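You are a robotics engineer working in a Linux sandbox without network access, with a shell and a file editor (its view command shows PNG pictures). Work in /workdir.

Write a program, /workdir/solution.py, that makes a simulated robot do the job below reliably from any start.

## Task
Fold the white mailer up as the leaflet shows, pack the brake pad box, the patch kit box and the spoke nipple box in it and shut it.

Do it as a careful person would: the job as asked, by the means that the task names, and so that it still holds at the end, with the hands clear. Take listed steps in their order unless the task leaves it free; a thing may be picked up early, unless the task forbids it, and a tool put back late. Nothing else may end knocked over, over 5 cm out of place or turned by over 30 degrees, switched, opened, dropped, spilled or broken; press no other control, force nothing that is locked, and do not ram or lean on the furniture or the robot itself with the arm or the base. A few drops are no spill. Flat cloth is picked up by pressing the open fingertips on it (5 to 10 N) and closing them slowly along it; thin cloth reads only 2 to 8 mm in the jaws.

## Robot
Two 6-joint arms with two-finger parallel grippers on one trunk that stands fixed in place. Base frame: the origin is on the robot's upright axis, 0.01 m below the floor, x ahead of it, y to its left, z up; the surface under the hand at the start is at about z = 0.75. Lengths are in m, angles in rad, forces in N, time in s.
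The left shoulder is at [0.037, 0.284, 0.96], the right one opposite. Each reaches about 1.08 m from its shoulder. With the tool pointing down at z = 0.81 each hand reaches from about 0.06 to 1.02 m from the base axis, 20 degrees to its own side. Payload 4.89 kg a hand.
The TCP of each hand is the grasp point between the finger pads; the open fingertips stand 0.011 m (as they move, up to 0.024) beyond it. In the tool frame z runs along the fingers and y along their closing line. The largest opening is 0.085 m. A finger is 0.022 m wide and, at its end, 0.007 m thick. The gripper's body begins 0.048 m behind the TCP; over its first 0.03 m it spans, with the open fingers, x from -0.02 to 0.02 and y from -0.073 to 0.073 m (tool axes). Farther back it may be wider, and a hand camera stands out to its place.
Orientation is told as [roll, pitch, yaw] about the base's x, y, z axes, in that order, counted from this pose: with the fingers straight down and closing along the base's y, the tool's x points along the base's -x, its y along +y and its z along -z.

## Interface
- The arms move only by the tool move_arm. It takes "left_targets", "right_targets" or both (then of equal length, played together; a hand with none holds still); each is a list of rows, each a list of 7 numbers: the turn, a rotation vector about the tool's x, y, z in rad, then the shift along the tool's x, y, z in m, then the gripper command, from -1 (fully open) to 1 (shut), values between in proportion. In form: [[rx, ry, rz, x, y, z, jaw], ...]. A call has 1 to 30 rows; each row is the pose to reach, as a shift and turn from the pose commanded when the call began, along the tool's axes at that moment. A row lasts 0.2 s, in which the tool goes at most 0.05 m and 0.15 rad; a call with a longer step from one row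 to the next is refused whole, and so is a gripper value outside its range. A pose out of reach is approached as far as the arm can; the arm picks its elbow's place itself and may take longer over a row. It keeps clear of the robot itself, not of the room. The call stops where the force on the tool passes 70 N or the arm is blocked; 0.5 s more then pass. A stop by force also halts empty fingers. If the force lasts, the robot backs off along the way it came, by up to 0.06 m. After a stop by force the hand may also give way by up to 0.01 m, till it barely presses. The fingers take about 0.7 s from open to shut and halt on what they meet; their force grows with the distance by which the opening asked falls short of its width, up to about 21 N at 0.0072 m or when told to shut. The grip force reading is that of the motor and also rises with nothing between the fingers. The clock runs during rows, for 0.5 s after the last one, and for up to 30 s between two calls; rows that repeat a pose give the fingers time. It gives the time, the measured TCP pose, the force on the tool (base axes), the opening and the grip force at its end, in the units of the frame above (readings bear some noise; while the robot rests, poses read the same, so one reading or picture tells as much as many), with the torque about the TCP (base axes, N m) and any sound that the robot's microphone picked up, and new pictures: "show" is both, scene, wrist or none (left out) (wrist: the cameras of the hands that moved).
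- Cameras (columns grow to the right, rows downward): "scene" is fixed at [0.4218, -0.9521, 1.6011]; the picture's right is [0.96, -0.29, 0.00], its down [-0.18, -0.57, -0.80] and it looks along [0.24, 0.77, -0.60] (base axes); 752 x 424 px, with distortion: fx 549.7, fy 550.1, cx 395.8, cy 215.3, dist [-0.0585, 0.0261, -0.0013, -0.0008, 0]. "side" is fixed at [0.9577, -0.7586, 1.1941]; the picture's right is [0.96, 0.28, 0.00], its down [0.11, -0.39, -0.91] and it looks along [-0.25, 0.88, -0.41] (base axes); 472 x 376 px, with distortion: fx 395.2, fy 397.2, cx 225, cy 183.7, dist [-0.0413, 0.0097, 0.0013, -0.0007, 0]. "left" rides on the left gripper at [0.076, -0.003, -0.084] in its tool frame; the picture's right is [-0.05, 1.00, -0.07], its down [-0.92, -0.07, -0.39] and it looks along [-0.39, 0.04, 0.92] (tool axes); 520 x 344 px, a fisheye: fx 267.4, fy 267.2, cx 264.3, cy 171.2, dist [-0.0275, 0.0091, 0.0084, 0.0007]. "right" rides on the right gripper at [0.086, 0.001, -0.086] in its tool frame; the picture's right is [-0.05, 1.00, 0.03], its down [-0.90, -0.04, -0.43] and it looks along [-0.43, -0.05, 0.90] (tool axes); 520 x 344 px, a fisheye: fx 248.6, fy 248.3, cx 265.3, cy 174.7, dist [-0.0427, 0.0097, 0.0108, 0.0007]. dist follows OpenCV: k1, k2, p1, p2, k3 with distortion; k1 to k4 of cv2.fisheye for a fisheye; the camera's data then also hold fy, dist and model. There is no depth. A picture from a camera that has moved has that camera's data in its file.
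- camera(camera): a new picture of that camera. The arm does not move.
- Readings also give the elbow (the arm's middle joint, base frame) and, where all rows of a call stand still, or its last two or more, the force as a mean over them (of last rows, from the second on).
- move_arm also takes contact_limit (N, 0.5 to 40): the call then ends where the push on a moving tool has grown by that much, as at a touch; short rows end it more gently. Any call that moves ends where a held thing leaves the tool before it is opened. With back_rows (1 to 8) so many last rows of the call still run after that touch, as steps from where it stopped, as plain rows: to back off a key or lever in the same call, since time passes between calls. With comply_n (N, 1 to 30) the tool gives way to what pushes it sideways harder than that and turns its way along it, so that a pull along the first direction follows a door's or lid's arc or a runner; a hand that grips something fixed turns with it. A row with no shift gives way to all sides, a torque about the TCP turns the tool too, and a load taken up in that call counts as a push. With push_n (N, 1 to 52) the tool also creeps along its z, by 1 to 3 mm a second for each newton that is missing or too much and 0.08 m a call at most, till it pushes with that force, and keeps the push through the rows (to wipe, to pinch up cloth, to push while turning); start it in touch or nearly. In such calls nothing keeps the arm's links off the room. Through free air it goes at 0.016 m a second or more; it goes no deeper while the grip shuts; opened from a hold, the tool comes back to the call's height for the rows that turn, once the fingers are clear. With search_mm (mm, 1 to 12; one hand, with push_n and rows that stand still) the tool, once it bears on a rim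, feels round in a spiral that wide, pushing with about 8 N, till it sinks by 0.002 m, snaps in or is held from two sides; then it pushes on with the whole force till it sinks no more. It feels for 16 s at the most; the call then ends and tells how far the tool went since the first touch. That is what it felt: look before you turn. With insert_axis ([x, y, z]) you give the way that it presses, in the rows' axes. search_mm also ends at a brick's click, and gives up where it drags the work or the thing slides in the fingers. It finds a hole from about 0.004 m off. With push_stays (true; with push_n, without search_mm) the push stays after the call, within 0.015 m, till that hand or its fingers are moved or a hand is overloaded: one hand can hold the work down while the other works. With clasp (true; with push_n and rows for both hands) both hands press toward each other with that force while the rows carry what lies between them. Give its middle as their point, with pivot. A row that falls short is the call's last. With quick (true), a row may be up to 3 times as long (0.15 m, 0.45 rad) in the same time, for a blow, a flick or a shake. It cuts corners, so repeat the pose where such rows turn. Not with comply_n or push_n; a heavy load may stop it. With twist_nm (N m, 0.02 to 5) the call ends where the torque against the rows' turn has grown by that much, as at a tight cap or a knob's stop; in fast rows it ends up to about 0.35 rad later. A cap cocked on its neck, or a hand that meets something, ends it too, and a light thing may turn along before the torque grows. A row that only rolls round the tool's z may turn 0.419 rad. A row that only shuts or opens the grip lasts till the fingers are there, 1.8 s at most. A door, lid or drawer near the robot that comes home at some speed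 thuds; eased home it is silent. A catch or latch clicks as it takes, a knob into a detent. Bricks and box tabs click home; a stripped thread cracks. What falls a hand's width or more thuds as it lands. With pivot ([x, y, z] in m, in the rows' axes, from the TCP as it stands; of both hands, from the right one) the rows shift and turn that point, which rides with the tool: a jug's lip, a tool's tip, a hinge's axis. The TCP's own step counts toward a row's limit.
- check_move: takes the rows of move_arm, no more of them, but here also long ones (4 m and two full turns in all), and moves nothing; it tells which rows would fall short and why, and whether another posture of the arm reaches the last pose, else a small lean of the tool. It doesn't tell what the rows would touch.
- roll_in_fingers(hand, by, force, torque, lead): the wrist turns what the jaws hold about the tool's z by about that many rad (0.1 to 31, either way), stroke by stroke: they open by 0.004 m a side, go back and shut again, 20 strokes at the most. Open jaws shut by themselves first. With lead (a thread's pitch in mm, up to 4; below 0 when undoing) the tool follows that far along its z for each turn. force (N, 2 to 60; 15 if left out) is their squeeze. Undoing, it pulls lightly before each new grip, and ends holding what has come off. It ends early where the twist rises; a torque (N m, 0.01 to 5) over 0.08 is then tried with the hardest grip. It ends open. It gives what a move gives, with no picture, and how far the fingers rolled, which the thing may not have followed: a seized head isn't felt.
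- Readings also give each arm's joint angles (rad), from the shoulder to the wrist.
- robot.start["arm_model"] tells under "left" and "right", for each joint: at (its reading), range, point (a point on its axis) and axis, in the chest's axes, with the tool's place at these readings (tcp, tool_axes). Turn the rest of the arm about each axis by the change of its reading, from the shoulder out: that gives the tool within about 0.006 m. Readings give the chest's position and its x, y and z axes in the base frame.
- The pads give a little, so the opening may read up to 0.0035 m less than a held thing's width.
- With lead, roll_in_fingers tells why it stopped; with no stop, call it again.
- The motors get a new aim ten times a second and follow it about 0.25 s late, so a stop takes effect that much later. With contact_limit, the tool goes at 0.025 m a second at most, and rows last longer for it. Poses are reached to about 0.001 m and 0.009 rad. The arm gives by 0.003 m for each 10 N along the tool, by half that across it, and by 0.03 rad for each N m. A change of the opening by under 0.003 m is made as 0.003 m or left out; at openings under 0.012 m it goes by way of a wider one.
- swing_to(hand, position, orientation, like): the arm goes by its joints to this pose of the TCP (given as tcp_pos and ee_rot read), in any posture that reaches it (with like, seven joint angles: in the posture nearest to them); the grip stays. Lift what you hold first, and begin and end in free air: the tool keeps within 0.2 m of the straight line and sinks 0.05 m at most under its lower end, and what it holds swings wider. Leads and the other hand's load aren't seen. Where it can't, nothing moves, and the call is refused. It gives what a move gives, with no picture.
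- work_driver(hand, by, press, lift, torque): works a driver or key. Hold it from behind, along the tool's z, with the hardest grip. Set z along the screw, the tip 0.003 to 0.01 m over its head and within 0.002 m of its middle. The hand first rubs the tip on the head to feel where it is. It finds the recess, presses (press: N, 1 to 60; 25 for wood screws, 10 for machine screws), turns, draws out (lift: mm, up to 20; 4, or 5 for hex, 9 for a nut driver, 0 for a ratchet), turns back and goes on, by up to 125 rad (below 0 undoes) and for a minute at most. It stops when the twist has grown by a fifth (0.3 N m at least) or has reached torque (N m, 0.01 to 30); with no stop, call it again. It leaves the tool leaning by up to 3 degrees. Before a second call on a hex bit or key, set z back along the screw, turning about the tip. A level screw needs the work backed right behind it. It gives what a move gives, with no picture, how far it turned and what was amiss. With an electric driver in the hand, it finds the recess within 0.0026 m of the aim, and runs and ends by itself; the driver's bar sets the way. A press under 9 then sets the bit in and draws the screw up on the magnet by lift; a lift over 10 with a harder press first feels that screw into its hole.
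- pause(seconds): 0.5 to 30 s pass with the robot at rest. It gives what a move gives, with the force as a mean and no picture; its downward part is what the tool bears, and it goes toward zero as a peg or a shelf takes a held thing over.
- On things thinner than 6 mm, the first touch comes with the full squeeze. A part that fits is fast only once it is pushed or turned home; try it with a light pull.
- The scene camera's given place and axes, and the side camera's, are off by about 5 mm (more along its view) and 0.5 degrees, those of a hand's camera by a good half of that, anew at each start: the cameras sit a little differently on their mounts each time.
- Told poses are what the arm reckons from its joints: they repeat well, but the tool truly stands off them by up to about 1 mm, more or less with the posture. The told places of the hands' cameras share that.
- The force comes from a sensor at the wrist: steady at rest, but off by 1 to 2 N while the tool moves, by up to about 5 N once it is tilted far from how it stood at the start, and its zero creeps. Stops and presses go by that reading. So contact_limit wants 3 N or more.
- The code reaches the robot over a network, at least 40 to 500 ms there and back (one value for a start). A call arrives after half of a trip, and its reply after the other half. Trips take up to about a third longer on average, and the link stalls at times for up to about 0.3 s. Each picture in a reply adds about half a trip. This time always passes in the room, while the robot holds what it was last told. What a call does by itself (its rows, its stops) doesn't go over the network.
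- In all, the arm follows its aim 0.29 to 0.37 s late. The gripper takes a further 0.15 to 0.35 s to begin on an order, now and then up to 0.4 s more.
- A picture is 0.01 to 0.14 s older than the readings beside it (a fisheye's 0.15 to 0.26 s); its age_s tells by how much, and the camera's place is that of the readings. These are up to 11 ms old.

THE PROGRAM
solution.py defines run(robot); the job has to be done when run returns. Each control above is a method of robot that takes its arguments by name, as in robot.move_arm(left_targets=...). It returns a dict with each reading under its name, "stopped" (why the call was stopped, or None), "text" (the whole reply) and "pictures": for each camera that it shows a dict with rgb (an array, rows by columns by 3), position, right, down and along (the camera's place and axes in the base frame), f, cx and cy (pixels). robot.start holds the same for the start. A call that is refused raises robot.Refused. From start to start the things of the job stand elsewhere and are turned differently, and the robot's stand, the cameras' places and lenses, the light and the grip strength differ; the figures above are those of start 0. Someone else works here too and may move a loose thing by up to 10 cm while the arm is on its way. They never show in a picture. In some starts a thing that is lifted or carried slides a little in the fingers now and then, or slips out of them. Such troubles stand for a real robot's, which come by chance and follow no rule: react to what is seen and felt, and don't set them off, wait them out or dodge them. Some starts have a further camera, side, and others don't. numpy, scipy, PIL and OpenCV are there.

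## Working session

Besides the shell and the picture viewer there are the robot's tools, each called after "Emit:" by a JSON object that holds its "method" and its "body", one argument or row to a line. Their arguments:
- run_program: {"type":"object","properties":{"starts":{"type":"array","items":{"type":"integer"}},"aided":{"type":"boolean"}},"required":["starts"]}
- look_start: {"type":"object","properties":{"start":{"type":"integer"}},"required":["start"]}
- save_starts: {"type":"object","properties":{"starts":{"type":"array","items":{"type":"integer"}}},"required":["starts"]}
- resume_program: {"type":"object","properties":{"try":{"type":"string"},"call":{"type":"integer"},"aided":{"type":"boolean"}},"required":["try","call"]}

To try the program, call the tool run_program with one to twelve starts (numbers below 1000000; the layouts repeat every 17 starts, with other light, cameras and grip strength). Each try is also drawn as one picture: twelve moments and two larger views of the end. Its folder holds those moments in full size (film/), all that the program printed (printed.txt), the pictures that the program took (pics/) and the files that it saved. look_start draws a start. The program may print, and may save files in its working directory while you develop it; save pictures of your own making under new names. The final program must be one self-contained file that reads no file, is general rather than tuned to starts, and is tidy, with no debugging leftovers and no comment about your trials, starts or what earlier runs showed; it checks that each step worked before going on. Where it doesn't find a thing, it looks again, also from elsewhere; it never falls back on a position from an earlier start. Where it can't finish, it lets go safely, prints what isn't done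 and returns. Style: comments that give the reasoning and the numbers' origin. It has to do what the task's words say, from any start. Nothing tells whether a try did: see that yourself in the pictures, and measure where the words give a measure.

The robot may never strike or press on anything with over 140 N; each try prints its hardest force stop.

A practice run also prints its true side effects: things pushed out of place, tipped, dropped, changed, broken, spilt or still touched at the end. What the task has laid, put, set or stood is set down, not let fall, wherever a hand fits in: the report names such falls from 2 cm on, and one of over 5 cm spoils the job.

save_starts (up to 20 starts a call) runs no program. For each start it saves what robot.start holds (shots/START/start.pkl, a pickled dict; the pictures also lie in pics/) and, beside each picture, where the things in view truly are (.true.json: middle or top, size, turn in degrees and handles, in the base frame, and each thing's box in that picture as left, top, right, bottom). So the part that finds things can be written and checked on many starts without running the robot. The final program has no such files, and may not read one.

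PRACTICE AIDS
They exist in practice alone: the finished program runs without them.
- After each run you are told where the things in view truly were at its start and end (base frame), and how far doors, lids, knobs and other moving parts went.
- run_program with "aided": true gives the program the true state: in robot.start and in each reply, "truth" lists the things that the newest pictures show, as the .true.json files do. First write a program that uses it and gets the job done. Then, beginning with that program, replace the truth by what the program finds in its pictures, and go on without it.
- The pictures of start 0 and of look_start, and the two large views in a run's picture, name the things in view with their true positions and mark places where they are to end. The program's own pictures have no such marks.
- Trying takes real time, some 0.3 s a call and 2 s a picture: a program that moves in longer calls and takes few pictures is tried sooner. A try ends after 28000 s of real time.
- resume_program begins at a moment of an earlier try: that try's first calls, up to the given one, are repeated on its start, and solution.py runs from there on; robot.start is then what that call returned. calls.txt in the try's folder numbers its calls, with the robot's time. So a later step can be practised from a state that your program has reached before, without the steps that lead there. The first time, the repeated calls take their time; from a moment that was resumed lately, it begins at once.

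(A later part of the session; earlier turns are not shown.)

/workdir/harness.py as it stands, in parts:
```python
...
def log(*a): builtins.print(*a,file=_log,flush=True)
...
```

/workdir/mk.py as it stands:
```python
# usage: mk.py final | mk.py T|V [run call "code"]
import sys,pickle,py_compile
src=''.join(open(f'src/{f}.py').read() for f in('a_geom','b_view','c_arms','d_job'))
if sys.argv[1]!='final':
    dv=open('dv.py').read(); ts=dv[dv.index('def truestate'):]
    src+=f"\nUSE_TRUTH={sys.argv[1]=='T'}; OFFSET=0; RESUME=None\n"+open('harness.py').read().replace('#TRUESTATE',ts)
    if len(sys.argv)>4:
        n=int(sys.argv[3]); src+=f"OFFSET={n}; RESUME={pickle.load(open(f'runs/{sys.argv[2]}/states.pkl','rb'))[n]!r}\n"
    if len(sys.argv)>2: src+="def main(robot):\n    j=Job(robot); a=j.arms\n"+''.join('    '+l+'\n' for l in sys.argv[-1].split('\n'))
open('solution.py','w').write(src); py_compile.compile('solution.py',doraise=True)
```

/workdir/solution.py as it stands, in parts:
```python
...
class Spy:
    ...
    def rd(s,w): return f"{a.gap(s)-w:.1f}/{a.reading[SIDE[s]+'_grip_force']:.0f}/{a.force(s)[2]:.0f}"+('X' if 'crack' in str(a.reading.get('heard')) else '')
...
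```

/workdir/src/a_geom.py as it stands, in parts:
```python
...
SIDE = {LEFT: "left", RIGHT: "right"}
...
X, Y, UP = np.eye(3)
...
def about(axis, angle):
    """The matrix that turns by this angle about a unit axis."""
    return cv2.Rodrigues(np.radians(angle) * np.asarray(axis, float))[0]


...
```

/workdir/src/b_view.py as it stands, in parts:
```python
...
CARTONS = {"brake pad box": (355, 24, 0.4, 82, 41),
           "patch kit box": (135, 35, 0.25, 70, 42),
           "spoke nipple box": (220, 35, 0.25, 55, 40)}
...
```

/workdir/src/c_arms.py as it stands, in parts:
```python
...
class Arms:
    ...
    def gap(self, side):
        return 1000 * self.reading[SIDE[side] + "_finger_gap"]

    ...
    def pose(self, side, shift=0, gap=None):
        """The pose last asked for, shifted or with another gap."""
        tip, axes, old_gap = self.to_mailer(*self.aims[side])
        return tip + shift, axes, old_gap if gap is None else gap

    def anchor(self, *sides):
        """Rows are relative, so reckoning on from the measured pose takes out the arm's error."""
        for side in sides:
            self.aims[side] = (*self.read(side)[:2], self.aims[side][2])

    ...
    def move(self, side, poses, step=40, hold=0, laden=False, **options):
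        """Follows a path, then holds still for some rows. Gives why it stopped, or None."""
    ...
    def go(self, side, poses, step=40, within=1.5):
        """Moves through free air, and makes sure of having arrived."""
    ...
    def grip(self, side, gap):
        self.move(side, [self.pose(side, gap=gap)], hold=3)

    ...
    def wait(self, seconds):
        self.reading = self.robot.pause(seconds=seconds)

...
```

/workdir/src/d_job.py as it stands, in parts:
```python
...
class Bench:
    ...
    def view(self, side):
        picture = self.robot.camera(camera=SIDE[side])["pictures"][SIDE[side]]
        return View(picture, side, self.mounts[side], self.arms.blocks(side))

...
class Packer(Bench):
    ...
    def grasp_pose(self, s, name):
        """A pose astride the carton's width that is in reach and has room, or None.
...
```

Emit:
{"method": "run_program", "body": {
  "starts": [6,12],
  "aided": true
}}

```text
start 6: the program ran to its end; ended at 600 s after 292 calls; force stops 0; side effects: pad box broken; patch box broken; nipple box broken; picture: runs/038_start6/film.png
truly, at the start (base frame, m): white mailer middle [0.734, 0.07, 0.74], turned -107.0 degrees; brake pad box middle [0.689, 0.392, 0.747], turned -142.0 degrees; white mailer inside top [0.738, 0.069, 0.742], turned -107.0 degrees; patch kit box middle [0.754, -0.305, 0.747], turned -79.0 degrees; spoke nipple box middle [0.828, -0.284, 0.747], turned -69.0 degrees; white mailer front wall middle [0.649, 0.096, 0.74], turned to 0.0 degrees (shut 90.0, open 0.0); white mailer left front ear middle [0.684, 0.206, 0.74], turned to -0.0 degrees (shut 90.0, open 0.0); white mailer right front ear middle [0.617, -0.014, 0.74], turned to -0.0 degrees (shut 90.0,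 open 0.0); white mailer left outer wall middle [0.771, 0.191, 0.74], turned to -0.0 degrees (shut 90.0, open 0.0); white mailer left wall top middle [0.781, 0.225, 0.74], turned to 0.0 degrees (shut 90.0, open 0.0); white mailer right inner wall middle [0.677, -0.118, 0.74], turned to 0.0 degrees (shut 90.0, open 0.0); white mailer left inner wall middle [0.791, 0.259, 0.74], turned to 0.0 degrees (shut 90.0, open 0.0); white mailer right wall top middle [0.687, -0.085, 0.74], turned to 0.0 degrees (shut 90.0, open 0.0); white mailer right outer wall middle [0.698, -0.05, 0.74], turned to -0.0 degrees (shut 90.0, open 0.0); white mailer left back ear middle [0.852, 0.155, 0.74], turned to 0.0 degrees (shut 90.0, open 0.0); white mailer back wall middle [0.82, 0.045, 0.74], turned to -0.0 degrees (shut 90.0, open 0.0)
truly, at the end (base frame, m): white mailer middle [0.734, 0.07, 0.74], turned -107.0 degrees; brake pad box middle [0.69, 0.392, 0.747], turned -142.0 degrees; white mailer inside top [0.738, 0.069, 0.742], turned -107.0 degrees; patch kit box middle [0.754, -0.305, 0.747], turned -79.0 degrees; spoke nipple box middle [0.828, -0.284, 0.747], turned -69.0 degrees; white mailer left inner wall middle [0.791, 0.259, 0.74], turned to 0.0 degrees (shut 90.0, open 0.0); white mailer left front ear middle [0.684, 0.206, 0.74], turned to -0.0 degrees (shut 90.0, open 0.0); white mailer left wall top middle [0.781, 0.225, 0.74], turned to 0.0 degrees (shut 90.0, open 0.0); white mailer right lid wing middle [0.873, -0.082, 0.74], turned to 0.0 degrees (shut 90.0, open 0.0); white mailer left outer wall middle [0.771, 0.191, 0.74], turned to -0.0 degrees (shut 90.0, open 0.0); white mailer right back ear middle [0.785, -0.065, 0.74], turned to 0.0 degrees (shut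 90.0, open 0.0); white mailer right inner wall middle [0.677, -0.118, 0.74], turned to 0.0 degrees (shut 90.0, open 0.0); white mailer right wall top middle [0.687, -0.085, 0.74], turned to 0.0 degrees (shut 90.0, open 0.0); white mailer right outer wall middle [0.698, -0.05, 0.74], turned to -0.0 degrees (shut 90.0, open 0.0); orange t-shirt middle [0.956, -0.531, 0.769], its own corners (two of the hem, then the upper outer ends) [[0.879, -0.509, 0.74], [0.944, -0.56, 0.743], [0.942, -0.617, 0.74], [0.903, -0.441, 0.74]], the middle of its top edge [1.054, -0.558, 0.748], 18% lying open; white mailer left back ear middle [0.852, 0.155, 0.74], turned to 0.0 degrees (shut 90.0, open 0.0)
truly, parts that move: white mailer front wall turns from 90 (shut) to 0 (open) degrees: 0 at the start, 0 to 0 on the way, 0 at the end; white mailer left front ear turns from 90 (shut) to 0 (open) degrees: -0 at the start, -0 to -0 on the way, -0 at the end; white mailer right front ear turns from 90 (shut) to 0 (open) degrees: -0 at the start, -0 to -0 on the way, -0 at the end; white mailer left outer wall turns from 90 (shut) to 0 (open) degrees: -0 at the start, -0 to -0 on the way, -0 at the end; white mailer left wall top turns from 90 (shut) to 0 (open) degrees: 0 at the start, 0 to 0 on the way, 0 at the end; white mailer right inner wall turns from 90 (shut) to 0 (open) degrees: 0 at the start, 0 to 0 on the way, 0 at the end; white mailer left inner wall turns from 90 (shut) to 0 (open) degrees: 0 at the start, 0 to 0 on the way, 0 at the end; white mailer right wall top turns from 90 (shut) to 0 (open) degrees: 0 at the start, 0 to 0 on the way, 0 at the end

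start 12: the program ran to its end; ended at 446 s after 272 calls; force stops 0; side effects: patch box broken; picture: runs/038_start12/film.png
truly, at the start (base frame, m): white mailer middle [0.605, -0.047, 0.75], turned -55.0 degrees; brake pad box middle [0.591, 0.289, 0.756], turned -69.0 degrees; white mailer inside top [0.608, -0.045, 0.752], turned -55.0 degrees; patch kit box middle [0.621, -0.3, 0.757], turned -94.0 degrees; spoke nipple box middle [0.767, -0.333, 0.757], turned -90.0 degrees; white mailer left inner wall middle [0.492, 0.115, 0.75], turned to 0.0 degrees (shut 90.0, open 0.0); white mailer left wall top middle [0.512, 0.086, 0.75], turned to 0.0 degrees (shut 90.0, open 0.0); white mailer left back ear middle [0.611, 0.097, 0.75], turned to 0.0 degrees (shut 90.0, open 0.0); white mailer left outer wall middle [0.533, 0.056, 0.75], turned to -0.0 degrees (shut 90.0, open 0.0); white mailer left lid wing middle [0.689, 0.141, 0.75], turned to 0.0 degrees (shut 90.0, open 0.0); white mailer right inner wall middle [0.717, -0.209, 0.75], turned to 0.0 degrees (shut 90.0, open 0.0); white mailer right front ear middle [0.598, -0.192, 0.75], turned to -0.0 degrees (shut 90.0, open 0.0); white mailer left front ear middle [0.467, -0.003, 0.75], turned to -0.0 degrees (shut 90.0, open 0.0); white mailer right wall top middle [0.697, -0.18, 0.75], turned to 0.0 degrees (shut 90.0, open 0.0); white mailer right outer wall middle [0.676, -0.151, 0.75], turned to -0.0 degrees (shut 90.0, open 0.0); white mailer back wall middle [0.678, 0.004, 0.75], turned to -0.0 degrees (shut 90.0, open 0.0)
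truly, at the end (base frame, m): white mailer middle [0.605, -0.047, 0.75], turned -55.0 degrees; brake pad box middle [0.592, 0.289, 0.756], turned -69.0 degrees; white mailer inside top [0.608, -0.045, 0.752], turned -55.0 degrees; patch kit box middle [0.621, -0.299, 0.757], turned -94.0 degrees; spoke nipple box middle [0.767, -0.333, 0.757], turned -90.0 degrees; white mailer right inner wall middle [0.717, -0.209, 0.75], turned to 0.0 degrees (shut 90.0, open 0.0); white mailer right wall top middle [0.697, -0.18, 0.75], turned to 0.0 degrees (shut 90.0, open 0.0); white mailer left lid wing middle [0.689, 0.141, 0.75], turned to 0.0 degrees (shut 90.0, open 0.0); white mailer left back ear middle [0.611, 0.097, 0.75], turned to 0.0 degrees (shut 90.0, open 0.0); white mailer left inner wall middle [0.492, 0.115, 0.75], turned to 0.0 degrees (shut 90.0, open 0.0); white mailer right outer wall middle [0.676, -0.151, 0.75], turned to -0.0 degrees (shut 90.0, open 0.0); white mailer left wall top middle [0.512, 0.086, 0.75], turned to 0.0 degrees (shut 90.0, open 0.0); white mailer right front ear middle [0.598, -0.192, 0.75], turned to -0.0 degrees (shut 90.0, open 0.0); white mailer left outer wall middle [0.533, 0.056, 0.75], turned to -0.0 degrees (shut 90.0, open 0.0); white mailer right back ear middle [0.742, -0.092, 0.75], turned to 0.0 degrees (shut 90.0, open 0.0); orange t-shirt middle [0.888, -0.579, 0.779], its own corners (two of the hem, then the upper outer ends) [[0.809, -0.562, 0.751], [0.878, -0.608, 0.754], [0.88, -0.665, 0.75], [0.828, -0.493, 0.75]], the middle of its top edge [0.987, -0.599, 0.758], 18% lying open
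truly, parts that move: white mailer left inner wall turns from 90 (shut) to 0 (open) degrees: 0 at the start, 0 to 0 on the way, 0 at the end; white mailer left wall top turns from 90 (shut) to 0 (open) degrees: 0 at the start, 0 to 0 on the way, 0 at the end; white mailer left back ear turns from 90 (shut) to 0 (open) degrees: 0 at the start, 0 to 0 on the way, 0 at the end; white mailer left outer wall turns from 90 (shut) to 0 (open) degrees: -0 at the start, -0 to -0 on the way, -0 at the end; white mailer left lid wing turns from 90 (shut) to 0 (open) degrees: 0 at the start, 0 to 0 on the way, 0 at the end; white mailer right inner wall turns from 90 (shut) to 0 (open) degrees: 0 at the start, 0 to 0 on the way, 0 at the end; white mailer right front ear turns from 90 (shut) to 0 (open) degrees: -0 at the start, -0 to -0 on the way, -0 at the end; white mailer left front ear turns from 90 (shut) to 0 (open) degrees: -0 at the start, -0 to -0 on the way, -0 at the end
```

```bash
cd /workdir && grep -h PROBE runs/038_*/log.txt | cut -c1-250
```

```text
PROBE A ['heard: crack', 'stopped in row 7 (right hand): the held thing left the tool; the commanded pose is now the measured one']
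PROBE A  7 5 5 5 5 | [-1.5/0/0X/2.1s>-1.5/0/0] | 6 5 5 5 5 |
PROBE B  3 6 7 7 6 | 5 5 5 5 5 | 7 6 6 6 6 |
PROBE C  5 3 2 2 3 | 6 6 7 7 6 | 8 7 7 7 7 |
PROBE D  6 5 5 5 5 | 7 7 7 7 7 | 7 7 7 7 7 |
PROBE E  2 2 2 2 2 | 2 3 2 2 3 | 3 2 3 3 3 |
PROBE D ['heard: crack', 'stopped in row 3 (left hand): the held thing left the tool; the commanded pose is now the measured one']
PROBE A ['stopped in row 7 (left hand): the held thing left the tool; the commanded pose is now the measured one']
PROBE B ['stopped in row 3 (left hand): the held thing left the tool; the commanded pose is now the measured one']
PROBE E ['heard: crack', 'stopped in row 3 (right hand): the held thing left the tool; the commanded pose is now the measured one']
PROBE C ['stopped in row 1 (right hand): the held thing left the tool; the commanded pose is now the measured one']
PROBE A ['heard: crack', 'stopped in row 7 (right hand): the held thing left the tool; the commanded pose is now the measured one']
PROBE D ['stopped in row 3 (right hand): the held thing left the tool; the commanded pose is now the measured one']
PROBE A  6 [-1.6/0/-0/2.6s>-1.6/0/-0] | 9 6 8 9 9 | 11 [-1.6/0/0X/2.4s>-1.6/0/0] |
PROBE B  4 [6.8/1/-0/2.4s>-1.9/0/-0] | 9 7 9 8 10 | 10 6 7 4 6 |
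PROBE C  5 | 9 [-2.1/0/0/2.3s>-2.1/0/0] | 9 7 8 7 3 |
PROBE D  [-1.8/0/-1X/2.3s>-1.5/0/-1] | 9 7 10 9 9 | 10 8 [-1.6/0/-0/2.6s>-1.6/0/-0] |
PROBE E  1 | [-0.8/0/1X/2.3s>-0.8/0/1] | 4 4 2 4 2 |
```

```bash
cd /workdir && cat x0.txt > x3.txt && cat >> x3.txt <<'E'
s=1; o=[]
for d in(.5,1,1.4,1.6,2,2.5):
    a.grip(s,60); a.grip(s,50); g=a.gap(s); a.grip(s,50-d); o.append(f'{d}:{g-a.gap(s):.1f}')
for d,n in((4.3,10),(7.4,20),(5,10),(1.2,4)):
    for mv in(0,.3):
        a.grip(s,60); a.grip(s,50); g=a.gap(s); t0=a.reading['time']; a.move(s,[a.pose(s,mv*k*UP,50-d*k/n) for k in range(1,n+1)],hold=2); o.append(f"ramp{d}/{n}/{mv}:{g-a.gap(s):.1f}@{a.reading['time']-t0:.1f}s")
a.grip(s,60); a.grip(s,50)
for k in range(1,9): a.grip(s,50-.5*k); o.append(f'{a.gap(s):.1f}')
log('PROBE',*o)
rng=np.random.default_rng(1)
for n,s in zip(CARTONS,(1,-1,-1)):
    p=j.grasp_pose(s,n); w=j.cartons[n]['width']; a.go(s,[(p[0]+90*UP,*p[1:])]); j.view(s); a.go(s,[(p[0]+28*UP,*p[1:])]); a.wait(3)
    t=T[n]; j.cartons[n].update(x=t['centre'][0]*1000,y=t['centre'][1]*1000,yaw=t['yaw']); p=j.grasp_pose(s,n); a.go(s,[(p[0]+28*UP,*p[1:])]); a.go(s,[p],step=5); o=[]
    for rep in range(10):
        q=(p[0]+rng.uniform(-1,1)*p[1][:,1],about(UP,rng.uniform(-1,1))@p[1],w+10); a.heard=''; a.go(s,[a.pose(s,gap=w+10),q]); t0=a.reading['time']
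        if n[0]=='s':
            a.reading=robot.roll_in_fingers(hand=SIDE[s],by=-.1,force=5,lead=-.1); a.anchor(s); a.aims[s]=(*a.aims[s][:2],a.gap(s)); a.heard=a.reading.get('heard')
            if rep==0: log('PROBE',[l for l in a.reading['text'].split('\n') if not l.startswith(('left','right','chest','time'))])
        else: a.move(s,[a.pose(s,gap=w+2.5)]*3+[a.pose(s,gap=w-2)],hold=2)
        o.append(rd(s,w)+f"@{a.reading['time']-t0:.1f}")
        if a.heard or a.gap(s)<w-1.6: break
    log('PROBE',n[:5],*o); a.grip(s,w+12); a.go(s,[a.pose(s,90*UP)])
a.grip(s,0); log('PROBE max',a.reading['right_grip_force'])
E
python3 mk.py T "$(cat x3.txt)"
```

```text
(no output)
```

Emit:
{"method": "run_program", "body": {
  "starts": [0,14,6],
  "aided": true
}}

```text
start 0: the program crashed; ended at 266 s after 147 calls; force stops 0; side effects: the hand isn't clear of nipple box; picture: runs/039_start0/film.png
truly, at the start (base frame, m): white mailer middle [0.609, 0.014, 0.751], turned -75.0 degrees; brake pad box middle [0.556, 0.347, 0.758], turned 41.0 degrees; white mailer inside top [0.613, 0.015, 0.753], turned -75.0 degrees; patch kit box middle [0.716, -0.285, 0.757], turned -100.0 degrees; spoke nipple box middle [0.855, -0.164, 0.758], turned -88.0 degrees; white mailer left wall top middle [0.568, 0.171, 0.751], turned to 0.0 degrees (shut 90.0, open 0.0); white mailer left inner wall middle [0.559, 0.205, 0.751], turned to 0.0 degrees (shut 90.0, open 0.0); white mailer left outer wall middle [0.577, 0.136, 0.751], turned to -0.0 degrees (shut 90.0, open 0.0); white mailer left back ear middle [0.665, 0.148, 0.751], turned to 0.0 degrees (shut 90.0, open 0.0); white mailer left front ear middle [0.495, 0.103, 0.751], turned to -0.0 degrees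 (shut 90.0, open 0.0); white mailer left lid wing middle [0.753, 0.162, 0.751], turned to 0.0 degrees (shut 90.0, open 0.0); white mailer back wall middle [0.695, 0.037, 0.751], turned to -0.0 degrees (shut 90.0, open 0.0); white mailer front wall middle [0.523, -0.008, 0.751], turned to -0.0 degrees (shut 90.0, open 0.0); white mailer right inner wall middle [0.659, -0.176, 0.751], turned to 0.0 degrees (shut 90.0, open 0.0); white mailer lid middle [0.78, 0.059, 0.751], turned to -0.0 degrees (shut 90.0, open 0.0); white mailer right wall top middle [0.65, -0.142, 0.751], turned to 0.0 degrees (shut 90.0, open 0.0)
truly, at the end (base frame, m): white mailer middle [0.609, 0.014, 0.751], turned -75.0 degrees; brake pad box middle [0.558, 0.347, 0.758], turned 41.0 degrees; white mailer inside top [0.613, 0.015, 0.753], turned -75.0 degrees; patch kit box middle [0.717, -0.286, 0.757], turned -100.0 degrees; spoke nipple box middle [0.854, -0.163, 0.758], turned -64.0 degrees; white mailer right lid wing middle [0.807, -0.044, 0.751], turned to 0.0 degrees (shut 90.0, open 0.0); white mailer right back ear middle [0.723, -0.075, 0.751], turned to 0.0 degrees (shut 90.0, open 0.0); white mailer left inner wall middle [0.559, 0.205, 0.751], turned to 0.0 degrees (shut 90.0, open 0.0); white mailer right inner wall middle [0.659, -0.176, 0.751], turned to 0.0 degrees (shut 90.0, open 0.0); white mailer left wall top middle [0.568, 0.171, 0.751], turned to 0.0 degrees (shut 90.0, open 0.0); white mailer right wall top middle [0.65, -0.142, 0.751], turned to 0.0 degrees (shut 90.0, open 0.0); white mailer right outer wall middle [0.641, -0.108, 0.751], turned to -0.0 degrees (shut 90.0, open 0.0); white mailer left outer wall middle [0.577, 0.136, 0.751], turned to -0.0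 degrees (shut 90.0, open 0.0); white mailer lid middle [0.78, 0.059, 0.751], turned to -0.0 degrees (shut 90.0, open 0.0); white mailer tuck flap middle [0.861, 0.08, 0.751], turned to -0.0 degrees (shut 90.0, open 0.0); white mailer left back ear middle [0.665, 0.148, 0.751], turned to 0.0 degrees (shut 90.0, open 0.0)
truly, parts that move: white mailer left wall top turns from 90 (shut) to 0 (open) degrees: 0 at the start, 0 to 0 on the way, 0 at the end; white mailer left inner wall turns from 90 (shut) to 0 (open) degrees: 0 at the start, 0 to 0 on the way, 0 at the end; white mailer left outer wall turns from 90 (shut) to 0 (open) degrees: -0 at the start, -0 to -0 on the way, -0 at the end; white mailer left back ear turns from 90 (shut) to 0 (open) degrees: 0 at the start, 0 to 0 on the way, 0 at the end; white mailer left front ear turns from 90 (shut) to 0 (open) degrees: -0 at the start, -0 to -0 on the way, -0 at the end; white mailer left lid wing turns from 90 (shut) to 0 (open) degrees: 0 at the start, 0 to 0 on the way, 0 at the end; white mailer back wall turns from 90 (shut) to 0 (open) degrees: -0 at the start, -0 to -0 on the way, -0 at the end; white mailer front wall turns from 90 (shut) to 0 (open) degrees: -0 at the start, -0 to -0 on the way, -0 at the end
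Traceback (most recent call last):
  File "solution.py", line 1468, in run
    try: main(SPY)
         ~~~~^^^^^
  File "solution.py", line 1499, in main
    log('PROBE',n[:5],*o); a.grip(s,w+12); a.go(s,[a.pose(s,90*UP)])
                           ~~~~~~^^^^^^^^
  File "solution.py", line 574, in grip
    self.move(side, [self.pose(side, gap=gap)], hold=3)
    ~~~~~~~~~^^^^^^^^^^^^^^^^^^^^^^^^^^^^^^^^^^^^^^^^^^
  File "solution.py", line 1430, in _move
    r=_m(a,s,*p,**k)
  File "solution.py", line 536, in move
    self.heard += str(self.reading.get("heard") or "")
TypeError: unsupported operand type(s) for +=: 'NoneType' and 'str'

start 14: the program ran to its end; ended at 218 s after 130 calls; force stops 0; side effects: nipple box broken; picture: runs/039_start14/film.png
truly, at the start (base frame, m): white mailer middle [0.733, -0.02, 0.749], turned -94.0 degrees; brake pad box middle [0.799, 0.28, 0.757], turned 174.0 degrees; white mailer inside top [0.737, -0.02, 0.751], turned -94.0 degrees; patch kit box middle [0.801, -0.29, 0.756], turned -120.0 degrees; spoke nipple box middle [0.881, -0.245, 0.755], turned -109.0 degrees; white mailer right inner wall middle [0.719, -0.217, 0.749], turned to 0.0 degrees (shut 90.0, open 0.0); white mailer right wall top middle [0.721, -0.181, 0.749], turned to 0.0 degrees (shut 90.0, open 0.0); white mailer left front ear middle [0.654, 0.101, 0.749], turned to -0.0 degrees (shut 90.0, open 0.0); white mailer right outer wall middle [0.724, -0.146, 0.749], turned to -0.0 degrees (shut 90.0, open 0.0); white mailer right front ear middle [0.637, -0.128, 0.749], turned to -0.0 degrees (shut 90.0, open 0.0); white mailer front wall middle [0.645, -0.014, 0.749], turned to 0.0 degrees (shut 90.0, open 0.0); white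 mailer right back ear middle [0.812, -0.141, 0.749], turned to 0.0 degrees (shut 90.0, open 0.0); white mailer left wall top middle [0.745, 0.141, 0.749], turned to 0.0 degrees (shut 90.0, open 0.0); white mailer left outer wall middle [0.742, 0.106, 0.749], turned to -0.0 degrees (shut 90.0, open 0.0); white mailer left inner wall middle [0.748, 0.177, 0.749], turned to 0.0 degrees (shut 90.0, open 0.0); white mailer right lid wing middle [0.902, -0.139, 0.749], turned to 0.0 degrees (shut 90.0, open 0.0)
truly, at the end (base frame, m): white mailer middle [0.733, -0.02, 0.749], turned -94.0 degrees; brake pad box middle [0.8, 0.28, 0.757], turned 173.0 degrees; white mailer inside top [0.737, -0.02, 0.751], turned -94.0 degrees; patch kit box middle [0.802, -0.29, 0.756], turned -121.0 degrees; spoke nipple box middle [0.88, -0.245, 0.755], turned -103.0 degrees; white mailer left inner wall middle [0.748, 0.177, 0.749], turned to 0.0 degrees (shut 90.0, open 0.0); white mailer right lid wing middle [0.902, -0.139, 0.749], turned to 0.0 degrees (shut 90.0, open 0.0); white mailer right back ear middle [0.812, -0.141, 0.749], turned to 0.0 degrees (shut 90.0, open 0.0); white mailer left wall top middle [0.745, 0.141, 0.749], turned to 0.0 degrees (shut 90.0, open 0.0); white mailer right inner wall middle [0.719, -0.217, 0.749], turned to 0.0 degrees (shut 90.0, open 0.0); white mailer right wall top middle [0.721, -0.181, 0.749], turned to 0.0 degrees (shut 90.0, open 0.0); white mailer left outer wall middle [0.742, 0.106, 0.749], turned to -0.0 degrees (shut 90.0, open 0.0); white mailer right outer wall middle [0.724, -0.146, 0.749], turned to -0.0 degrees (shut 90.0, open 0.0); white mailer left back ear middle [0.829, 0.088, 0.749], turned to 0.0 degrees (shut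 90.0, open 0.0); white mailer lid middle [0.909, -0.033, 0.749], turned to -0.0 degrees (shut 90.0, open 0.0); white mailer left front ear middle [0.654, 0.101, 0.749], turned to -0.0 degrees (shut 90.0, open 0.0)
truly, parts that move: white mailer right inner wall turns from 90 (shut) to 0 (open) degrees: 0 at the start, 0 to 0 on the way, 0 at the end; white mailer right wall top turns from 90 (shut) to 0 (open) degrees: 0 at the start, 0 to 0 on the way, 0 at the end; white mailer left front ear turns from 90 (shut) to 0 (open) degrees: -0 at the start, -0 to -0 on the way, -0 at the end; white mailer right outer wall turns from 90 (shut) to 0 (open) degrees: -0 at the start, -0 to -0 on the way, -0 at the end; white mailer right front ear turns from 90 (shut) to 0 (open) degrees: -0 at the start, -0 to -0 on the way, -0 at the end; white mailer front wall turns from 90 (shut) to 0 (open) degrees: 0 at the start, 0 to 0 on the way, 0 at the end; white mailer right back ear turns from 90 (shut) to 0 (open) degrees: 0 at the start, 0 to 0 on the way, 0 at the end; white mailer left wall top turns from 90 (shut) to 0 (open) degrees: 0 at the start, 0 to 0 on the way, 0 at the end

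start 6: the program ran to its end; ended at 243 s after 109 calls; force stops 0; side effects: pad box broken; patch box broken; nipple box broken; picture: runs/039_start6/film.png
truly, at the start (base frame, m): white mailer middle [0.734, 0.07, 0.74], turned -107.0 degrees; brake pad box middle [0.689, 0.392, 0.747], turned -142.0 degrees; white mailer inside top [0.738, 0.069, 0.742], turned -107.0 degrees; patch kit box middle [0.754, -0.305, 0.747], turned -79.0 degrees; spoke nipple box middle [0.828, -0.284, 0.747], turned -69.0 degrees; white mailer front wall middle [0.649, 0.096, 0.74], turned to 0.0 degrees (shut 90.0, open 0.0); white mailer left front ear middle [0.684, 0.206, 0.74], turned to -0.0 degrees (shut 90.0, open 0.0); white mailer right front ear middle [0.617, -0.014, 0.74], turned to -0.0 degrees (shut 90.0, open 0.0); white mailer left outer wall middle [0.771, 0.191, 0.74], turned to -0.0 degrees (shut 90.0, open 0.0); white mailer left wall top middle [0.781, 0.225, 0.74], turned to 0.0 degrees (shut 90.0, open 0.0); white mailer right inner wall middle [0.677, -0.118, 0.74], turned to 0.0 degrees (shut 90.0, open 0.0); white mailer left inner wall middle [0.791, 0.259, 0.74], turned to 0.0 degrees (shut 90.0, open 0.0); white mailer right wall top middle [0.687, -0.085, 0.74], turned to 0.0 degrees (shut 90.0, open 0.0); white mailer right outer wall middle [0.698, -0.05, 0.74], turned to -0.0 degrees (shut 90.0, open 0.0); white mailer left back ear middle [0.852, 0.155, 0.74], turned to 0.0 degrees (shut 90.0, open 0.0); white mailer back wall middle [0.82, 0.045, 0.74], turned to -0.0 degrees (shut 90.0, open 0.0)
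truly, at the end (base frame, m): white mailer middle [0.734, 0.07, 0.74], turned -107.0 degrees; brake pad box middle [0.689, 0.393, 0.747], turned -141.0 degrees; white mailer inside top [0.738, 0.069, 0.742], turned -107.0 degrees; patch kit box middle [0.755, -0.304, 0.747], turned -79.0 degrees; spoke nipple box middle [0.83, -0.284, 0.747], turned -64.0 degrees; white mailer left inner wall middle [0.791, 0.259, 0.74], turned to 0.0 degrees (shut 90.0, open 0.0); white mailer left front ear middle [0.684, 0.206, 0.74], turned to -0.0 degrees (shut 90.0, open 0.0); white mailer left wall top middle [0.781, 0.225, 0.74], turned to 0.0 degrees (shut 90.0, open 0.0); white mailer right lid wing middle [0.873, -0.082, 0.74], turned to 0.0 degrees (shut 90.0, open 0.0); white mailer left outer wall middle [0.771, 0.191, 0.74], turned to -0.0 degrees (shut 90.0, open 0.0); white mailer right back ear middle [0.785, -0.065, 0.74], turned to 0.0 degrees (shut 90.0, open 0.0); white mailer right inner wall middle [0.677, -0.118, 0.74], turned to 0.0 degrees (shut 90.0, open 0.0); white mailer right wall top middle [0.687, -0.085, 0.74], turned to 0.0 degrees (shut 90.0, open 0.0); white mailer right outer wall middle [0.698, -0.05, 0.74], turned to -0.0 degrees (shut 90.0, open 0.0); orange t-shirt middle [0.956, -0.531, 0.769], its own corners (two of the hem, then the upper outer ends) [[0.879, -0.509, 0.74], [0.944, -0.56, 0.743], [0.942, -0.617, 0.74], [0.903, -0.441, 0.74]], the middle of its top edge [1.054, -0.558, 0.748], 18% lying open; white mailer left back ear middle [0.852, 0.155, 0.74], turned to 0.0 degrees (shut 90.0, open 0.0)
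truly, parts that move: white mailer front wall turns from 90 (shut) to 0 (open) degrees: 0 at the start, 0 to 0 on the way, 0 at the end; white mailer left front ear turns from 90 (shut) to 0 (open) degrees: -0 at the start, -0 to -0 on the way, -0 at the end; white mailer right front ear turns from 90 (shut) to 0 (open) degrees: -0 at the start, -0 to -0 on the way, -0 at the end; white mailer left outer wall turns from 90 (shut) to 0 (open) degrees: -0 at the start, -0 to -0 on the way, -0 at the end; white mailer left wall top turns from 90 (shut) to 0 (open) degrees: 0 at the start, 0 to 0 on the way, 0 at the end; white mailer right inner wall turns from 90 (shut) to 0 (open) degrees: 0 at the start, 0 to 0 on the way, 0 at the end; white mailer left inner wall turns from 90 (shut) to 0 (open) degrees: 0 at the start, 0 to 0 on the way, 0 at the end; white mailer right wall top turns from 90 (shut) to 0 (open) degrees: 0 at the start, 0 to 0 on the way, 0 at the end
```

```bash
cd /workdir && grep -h PROBE runs/039_*/log.txt | cut -c1-420
```

```text
PROBE 0.5:0.0 1:0.0 1.4:0.0 1.6:0.0 2:3.1 2.5:3.1 ramp4.3/10/0:3.1@3.1s ramp4.3/10/0.3:3.1@3.0s ramp7.4/20/0:5.8@5.1s ramp7.4/20/0.3:5.8@5.1s ramp5/10/0:5.8@3.0s ramp5/10/0.3:5.8@3.1s ramp1.2/4/0:0.0@1.9s ramp1.2/4/0.3:0.0@1.8s 50.3 50.3 50.3 47.2 47.2 47.2 47.2 47.2
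PROBE brake 0.3/4/-1@1.9 -0.1/3/-1@1.9 0.3/5/-0@1.9 -0.1/5/-1@1.9 0.3/6/-1@1.9 -0.1/4/-1@3.1 -0.1/4/-1@2.7 -0.1/4/-1@2.5 -0.1/5/-1@2.1 -0.1/5/-1@2.5
PROBE patch 0.4/3/-1@1.9 0.4/4/-1@1.9 -0.4/4/-0@1.8 0.4/4/-0@1.8 -0.4/4/-0@1.8 0.4/5/-0@1.8 -0.4/4/-0@1.8 -0.4/5/-0@2.0 -0.4/5/-0@2.0 0.4/5/-1@1.8
PROBE ['fingers rolled: -0.105', 'strokes: 1']
PROBE spoke 19.5/0/-0@5.5 23.0/0/-0@5.7 26.1/0/-0@5.4 30.4/0/-0@5.1 34.7/0/-0@5.2 23.0/0/-0@5.2 33.5/0/-0@5.2 33.9/0/-0@5.2 33.5/0/-0@5.2 34.7/0/-0@5.2
PROBE 0.5:0.0 1:0.0 1.4:0.0 1.6:0.0 2:3.1 2.5:3.1 ramp4.3/10/0:3.1@3.2s ramp4.3/10/0.3:3.1@3.2s ramp7.4/20/0:6.0@5.1s ramp7.4/20/0.3:6.0@5.2s ramp5/10/0:6.0@3.2s ramp5/10/0.3:6.0@3.1s ramp1.2/4/0:0.0@2.0s ramp1.2/4/0.3:0.0@1.9s 50.4 50.4 50.4 47.3 47.3 47.3 47.3 47.3
PROBE brake -0.5/4/0@2.0 -1.0/5/-0@2.0 -1.0/5/0@2.0 -1.0/5/0@2.0 -1.0/5/-0@2.0 -1.0/5/-0@2.2 -1.0/4/1@1.9 -1.0/5/0@1.9 -1.0/4/0@1.9 -1.0/5/0@1.9
PROBE patch -0.8/4/0@1.9 -0.8/5/0@2.0 -0.8/5/0@2.1 -0.8/4/0@2.1 -1.3/5/-1@1.9 -1.3/5/1@1.9 -1.3/5/0@1.9 -1.3/5/0@1.9 -0.8/5/0@1.9 -0.8/3/0@2.1
PROBE ['heard: crack', 'fingers rolled: -0.105', 'strokes: 1']
PROBE spoke -1.4/0/0X@5.6
PROBE max 29.7
PROBE 0.5:0.0 1:0.0 1.4:0.0 1.6:3.4 2:3.4 2.5:3.4 ramp4.3/10/0:3.4@3.6s ramp4.3/10/0.3:3.4@3.5s ramp7.4/20/0:6.2@5.5s ramp7.4/20/0.3:6.5@5.6s ramp5/10/0:6.2@3.6s ramp5/10/0.3:6.5@3.6s ramp1.2/4/0:0.0@2.4s ramp1.2/4/0.3:0.0@2.5s 49.9 49.9 49.9 46.8 47.1 46.8 47.1 47.1
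PROBE brake -1.8/0/-0X@2.8
PROBE patch -0.2/9/-0@2.5 -0.5/8/-0@2.4 -0.5/8/-0@2.3 -0.2/9/0@2.6 -0.2/8/0@2.4 -0.2/9/-0@2.4 -0.2/9/1@2.4 -0.5/14/1@2.6 -1.1/0/-0X@2.9
PROBE ['heard: crack', 'fingers rolled: -0.105', 'strokes: 1']
PROBE spoke -11.2/0/1X@6.5
PROBE max 72.8
```

```bash
cd /workdir && ls && wc -l src/*.py && cat mk.py
```

```text
__pycache__
base.py
base2.py
camlib.py
dv.py
e.py
ed.py
fake.py
harness.py
kin.py
last.sh
lastpics.py
lg
mk.py
mk.sh
old
p1.py
p2.py
pics
reach0.py
runs
shots
show.py
solution.py
src
start0
steps.py
t1.py
t10.py
t11.py
t12.py
t13.py
t14.py
t2.py
t3.py
t4.py
t5.py
t6.py
t7.py
t8.py
t9.py
v
x0.txt
x1.txt
x2.txt
x3.txt
  139 src/a_geom.py
  279 src/b_view.py
  176 src/c_arms.py
  778 src/d_job.py
 1372 total
# usage: mk.py final | mk.py T|V [run call "code"]
import sys,pickle,py_compile
src=''.join(open(f'src/{f}.py').read() for f in('a_geom','b_view','c_arms','d_job'))
if sys.argv[1]!='final':
    dv=open('dv.py').read(); ts=dv[dv.index('def truestate'):]
    src+=f"\nUSE_TRUTH={sys.argv[1]=='T'}; OFFSET=0; RESUME=None\n"+open('harness.py').read().replace('#TRUESTATE',ts)
    if len(sys.argv)>4:
        n=int(sys.argv[3]); src+=f"OFFSET={n}; RESUME={pickle.load(open(f'runs/{sys.argv[2]}/states.pkl','rb'))[n]!r}\n"
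    if len(sys.argv)>2: src+="def main(robot):\n    j=Job(robot); a=j.arms\n"+''.join('    '+l+'\n' for l in sys.argv[-1].split('\n'))
open('solution.py','w').write(src); py_compile.compile('solution.py',doraise=True)
```

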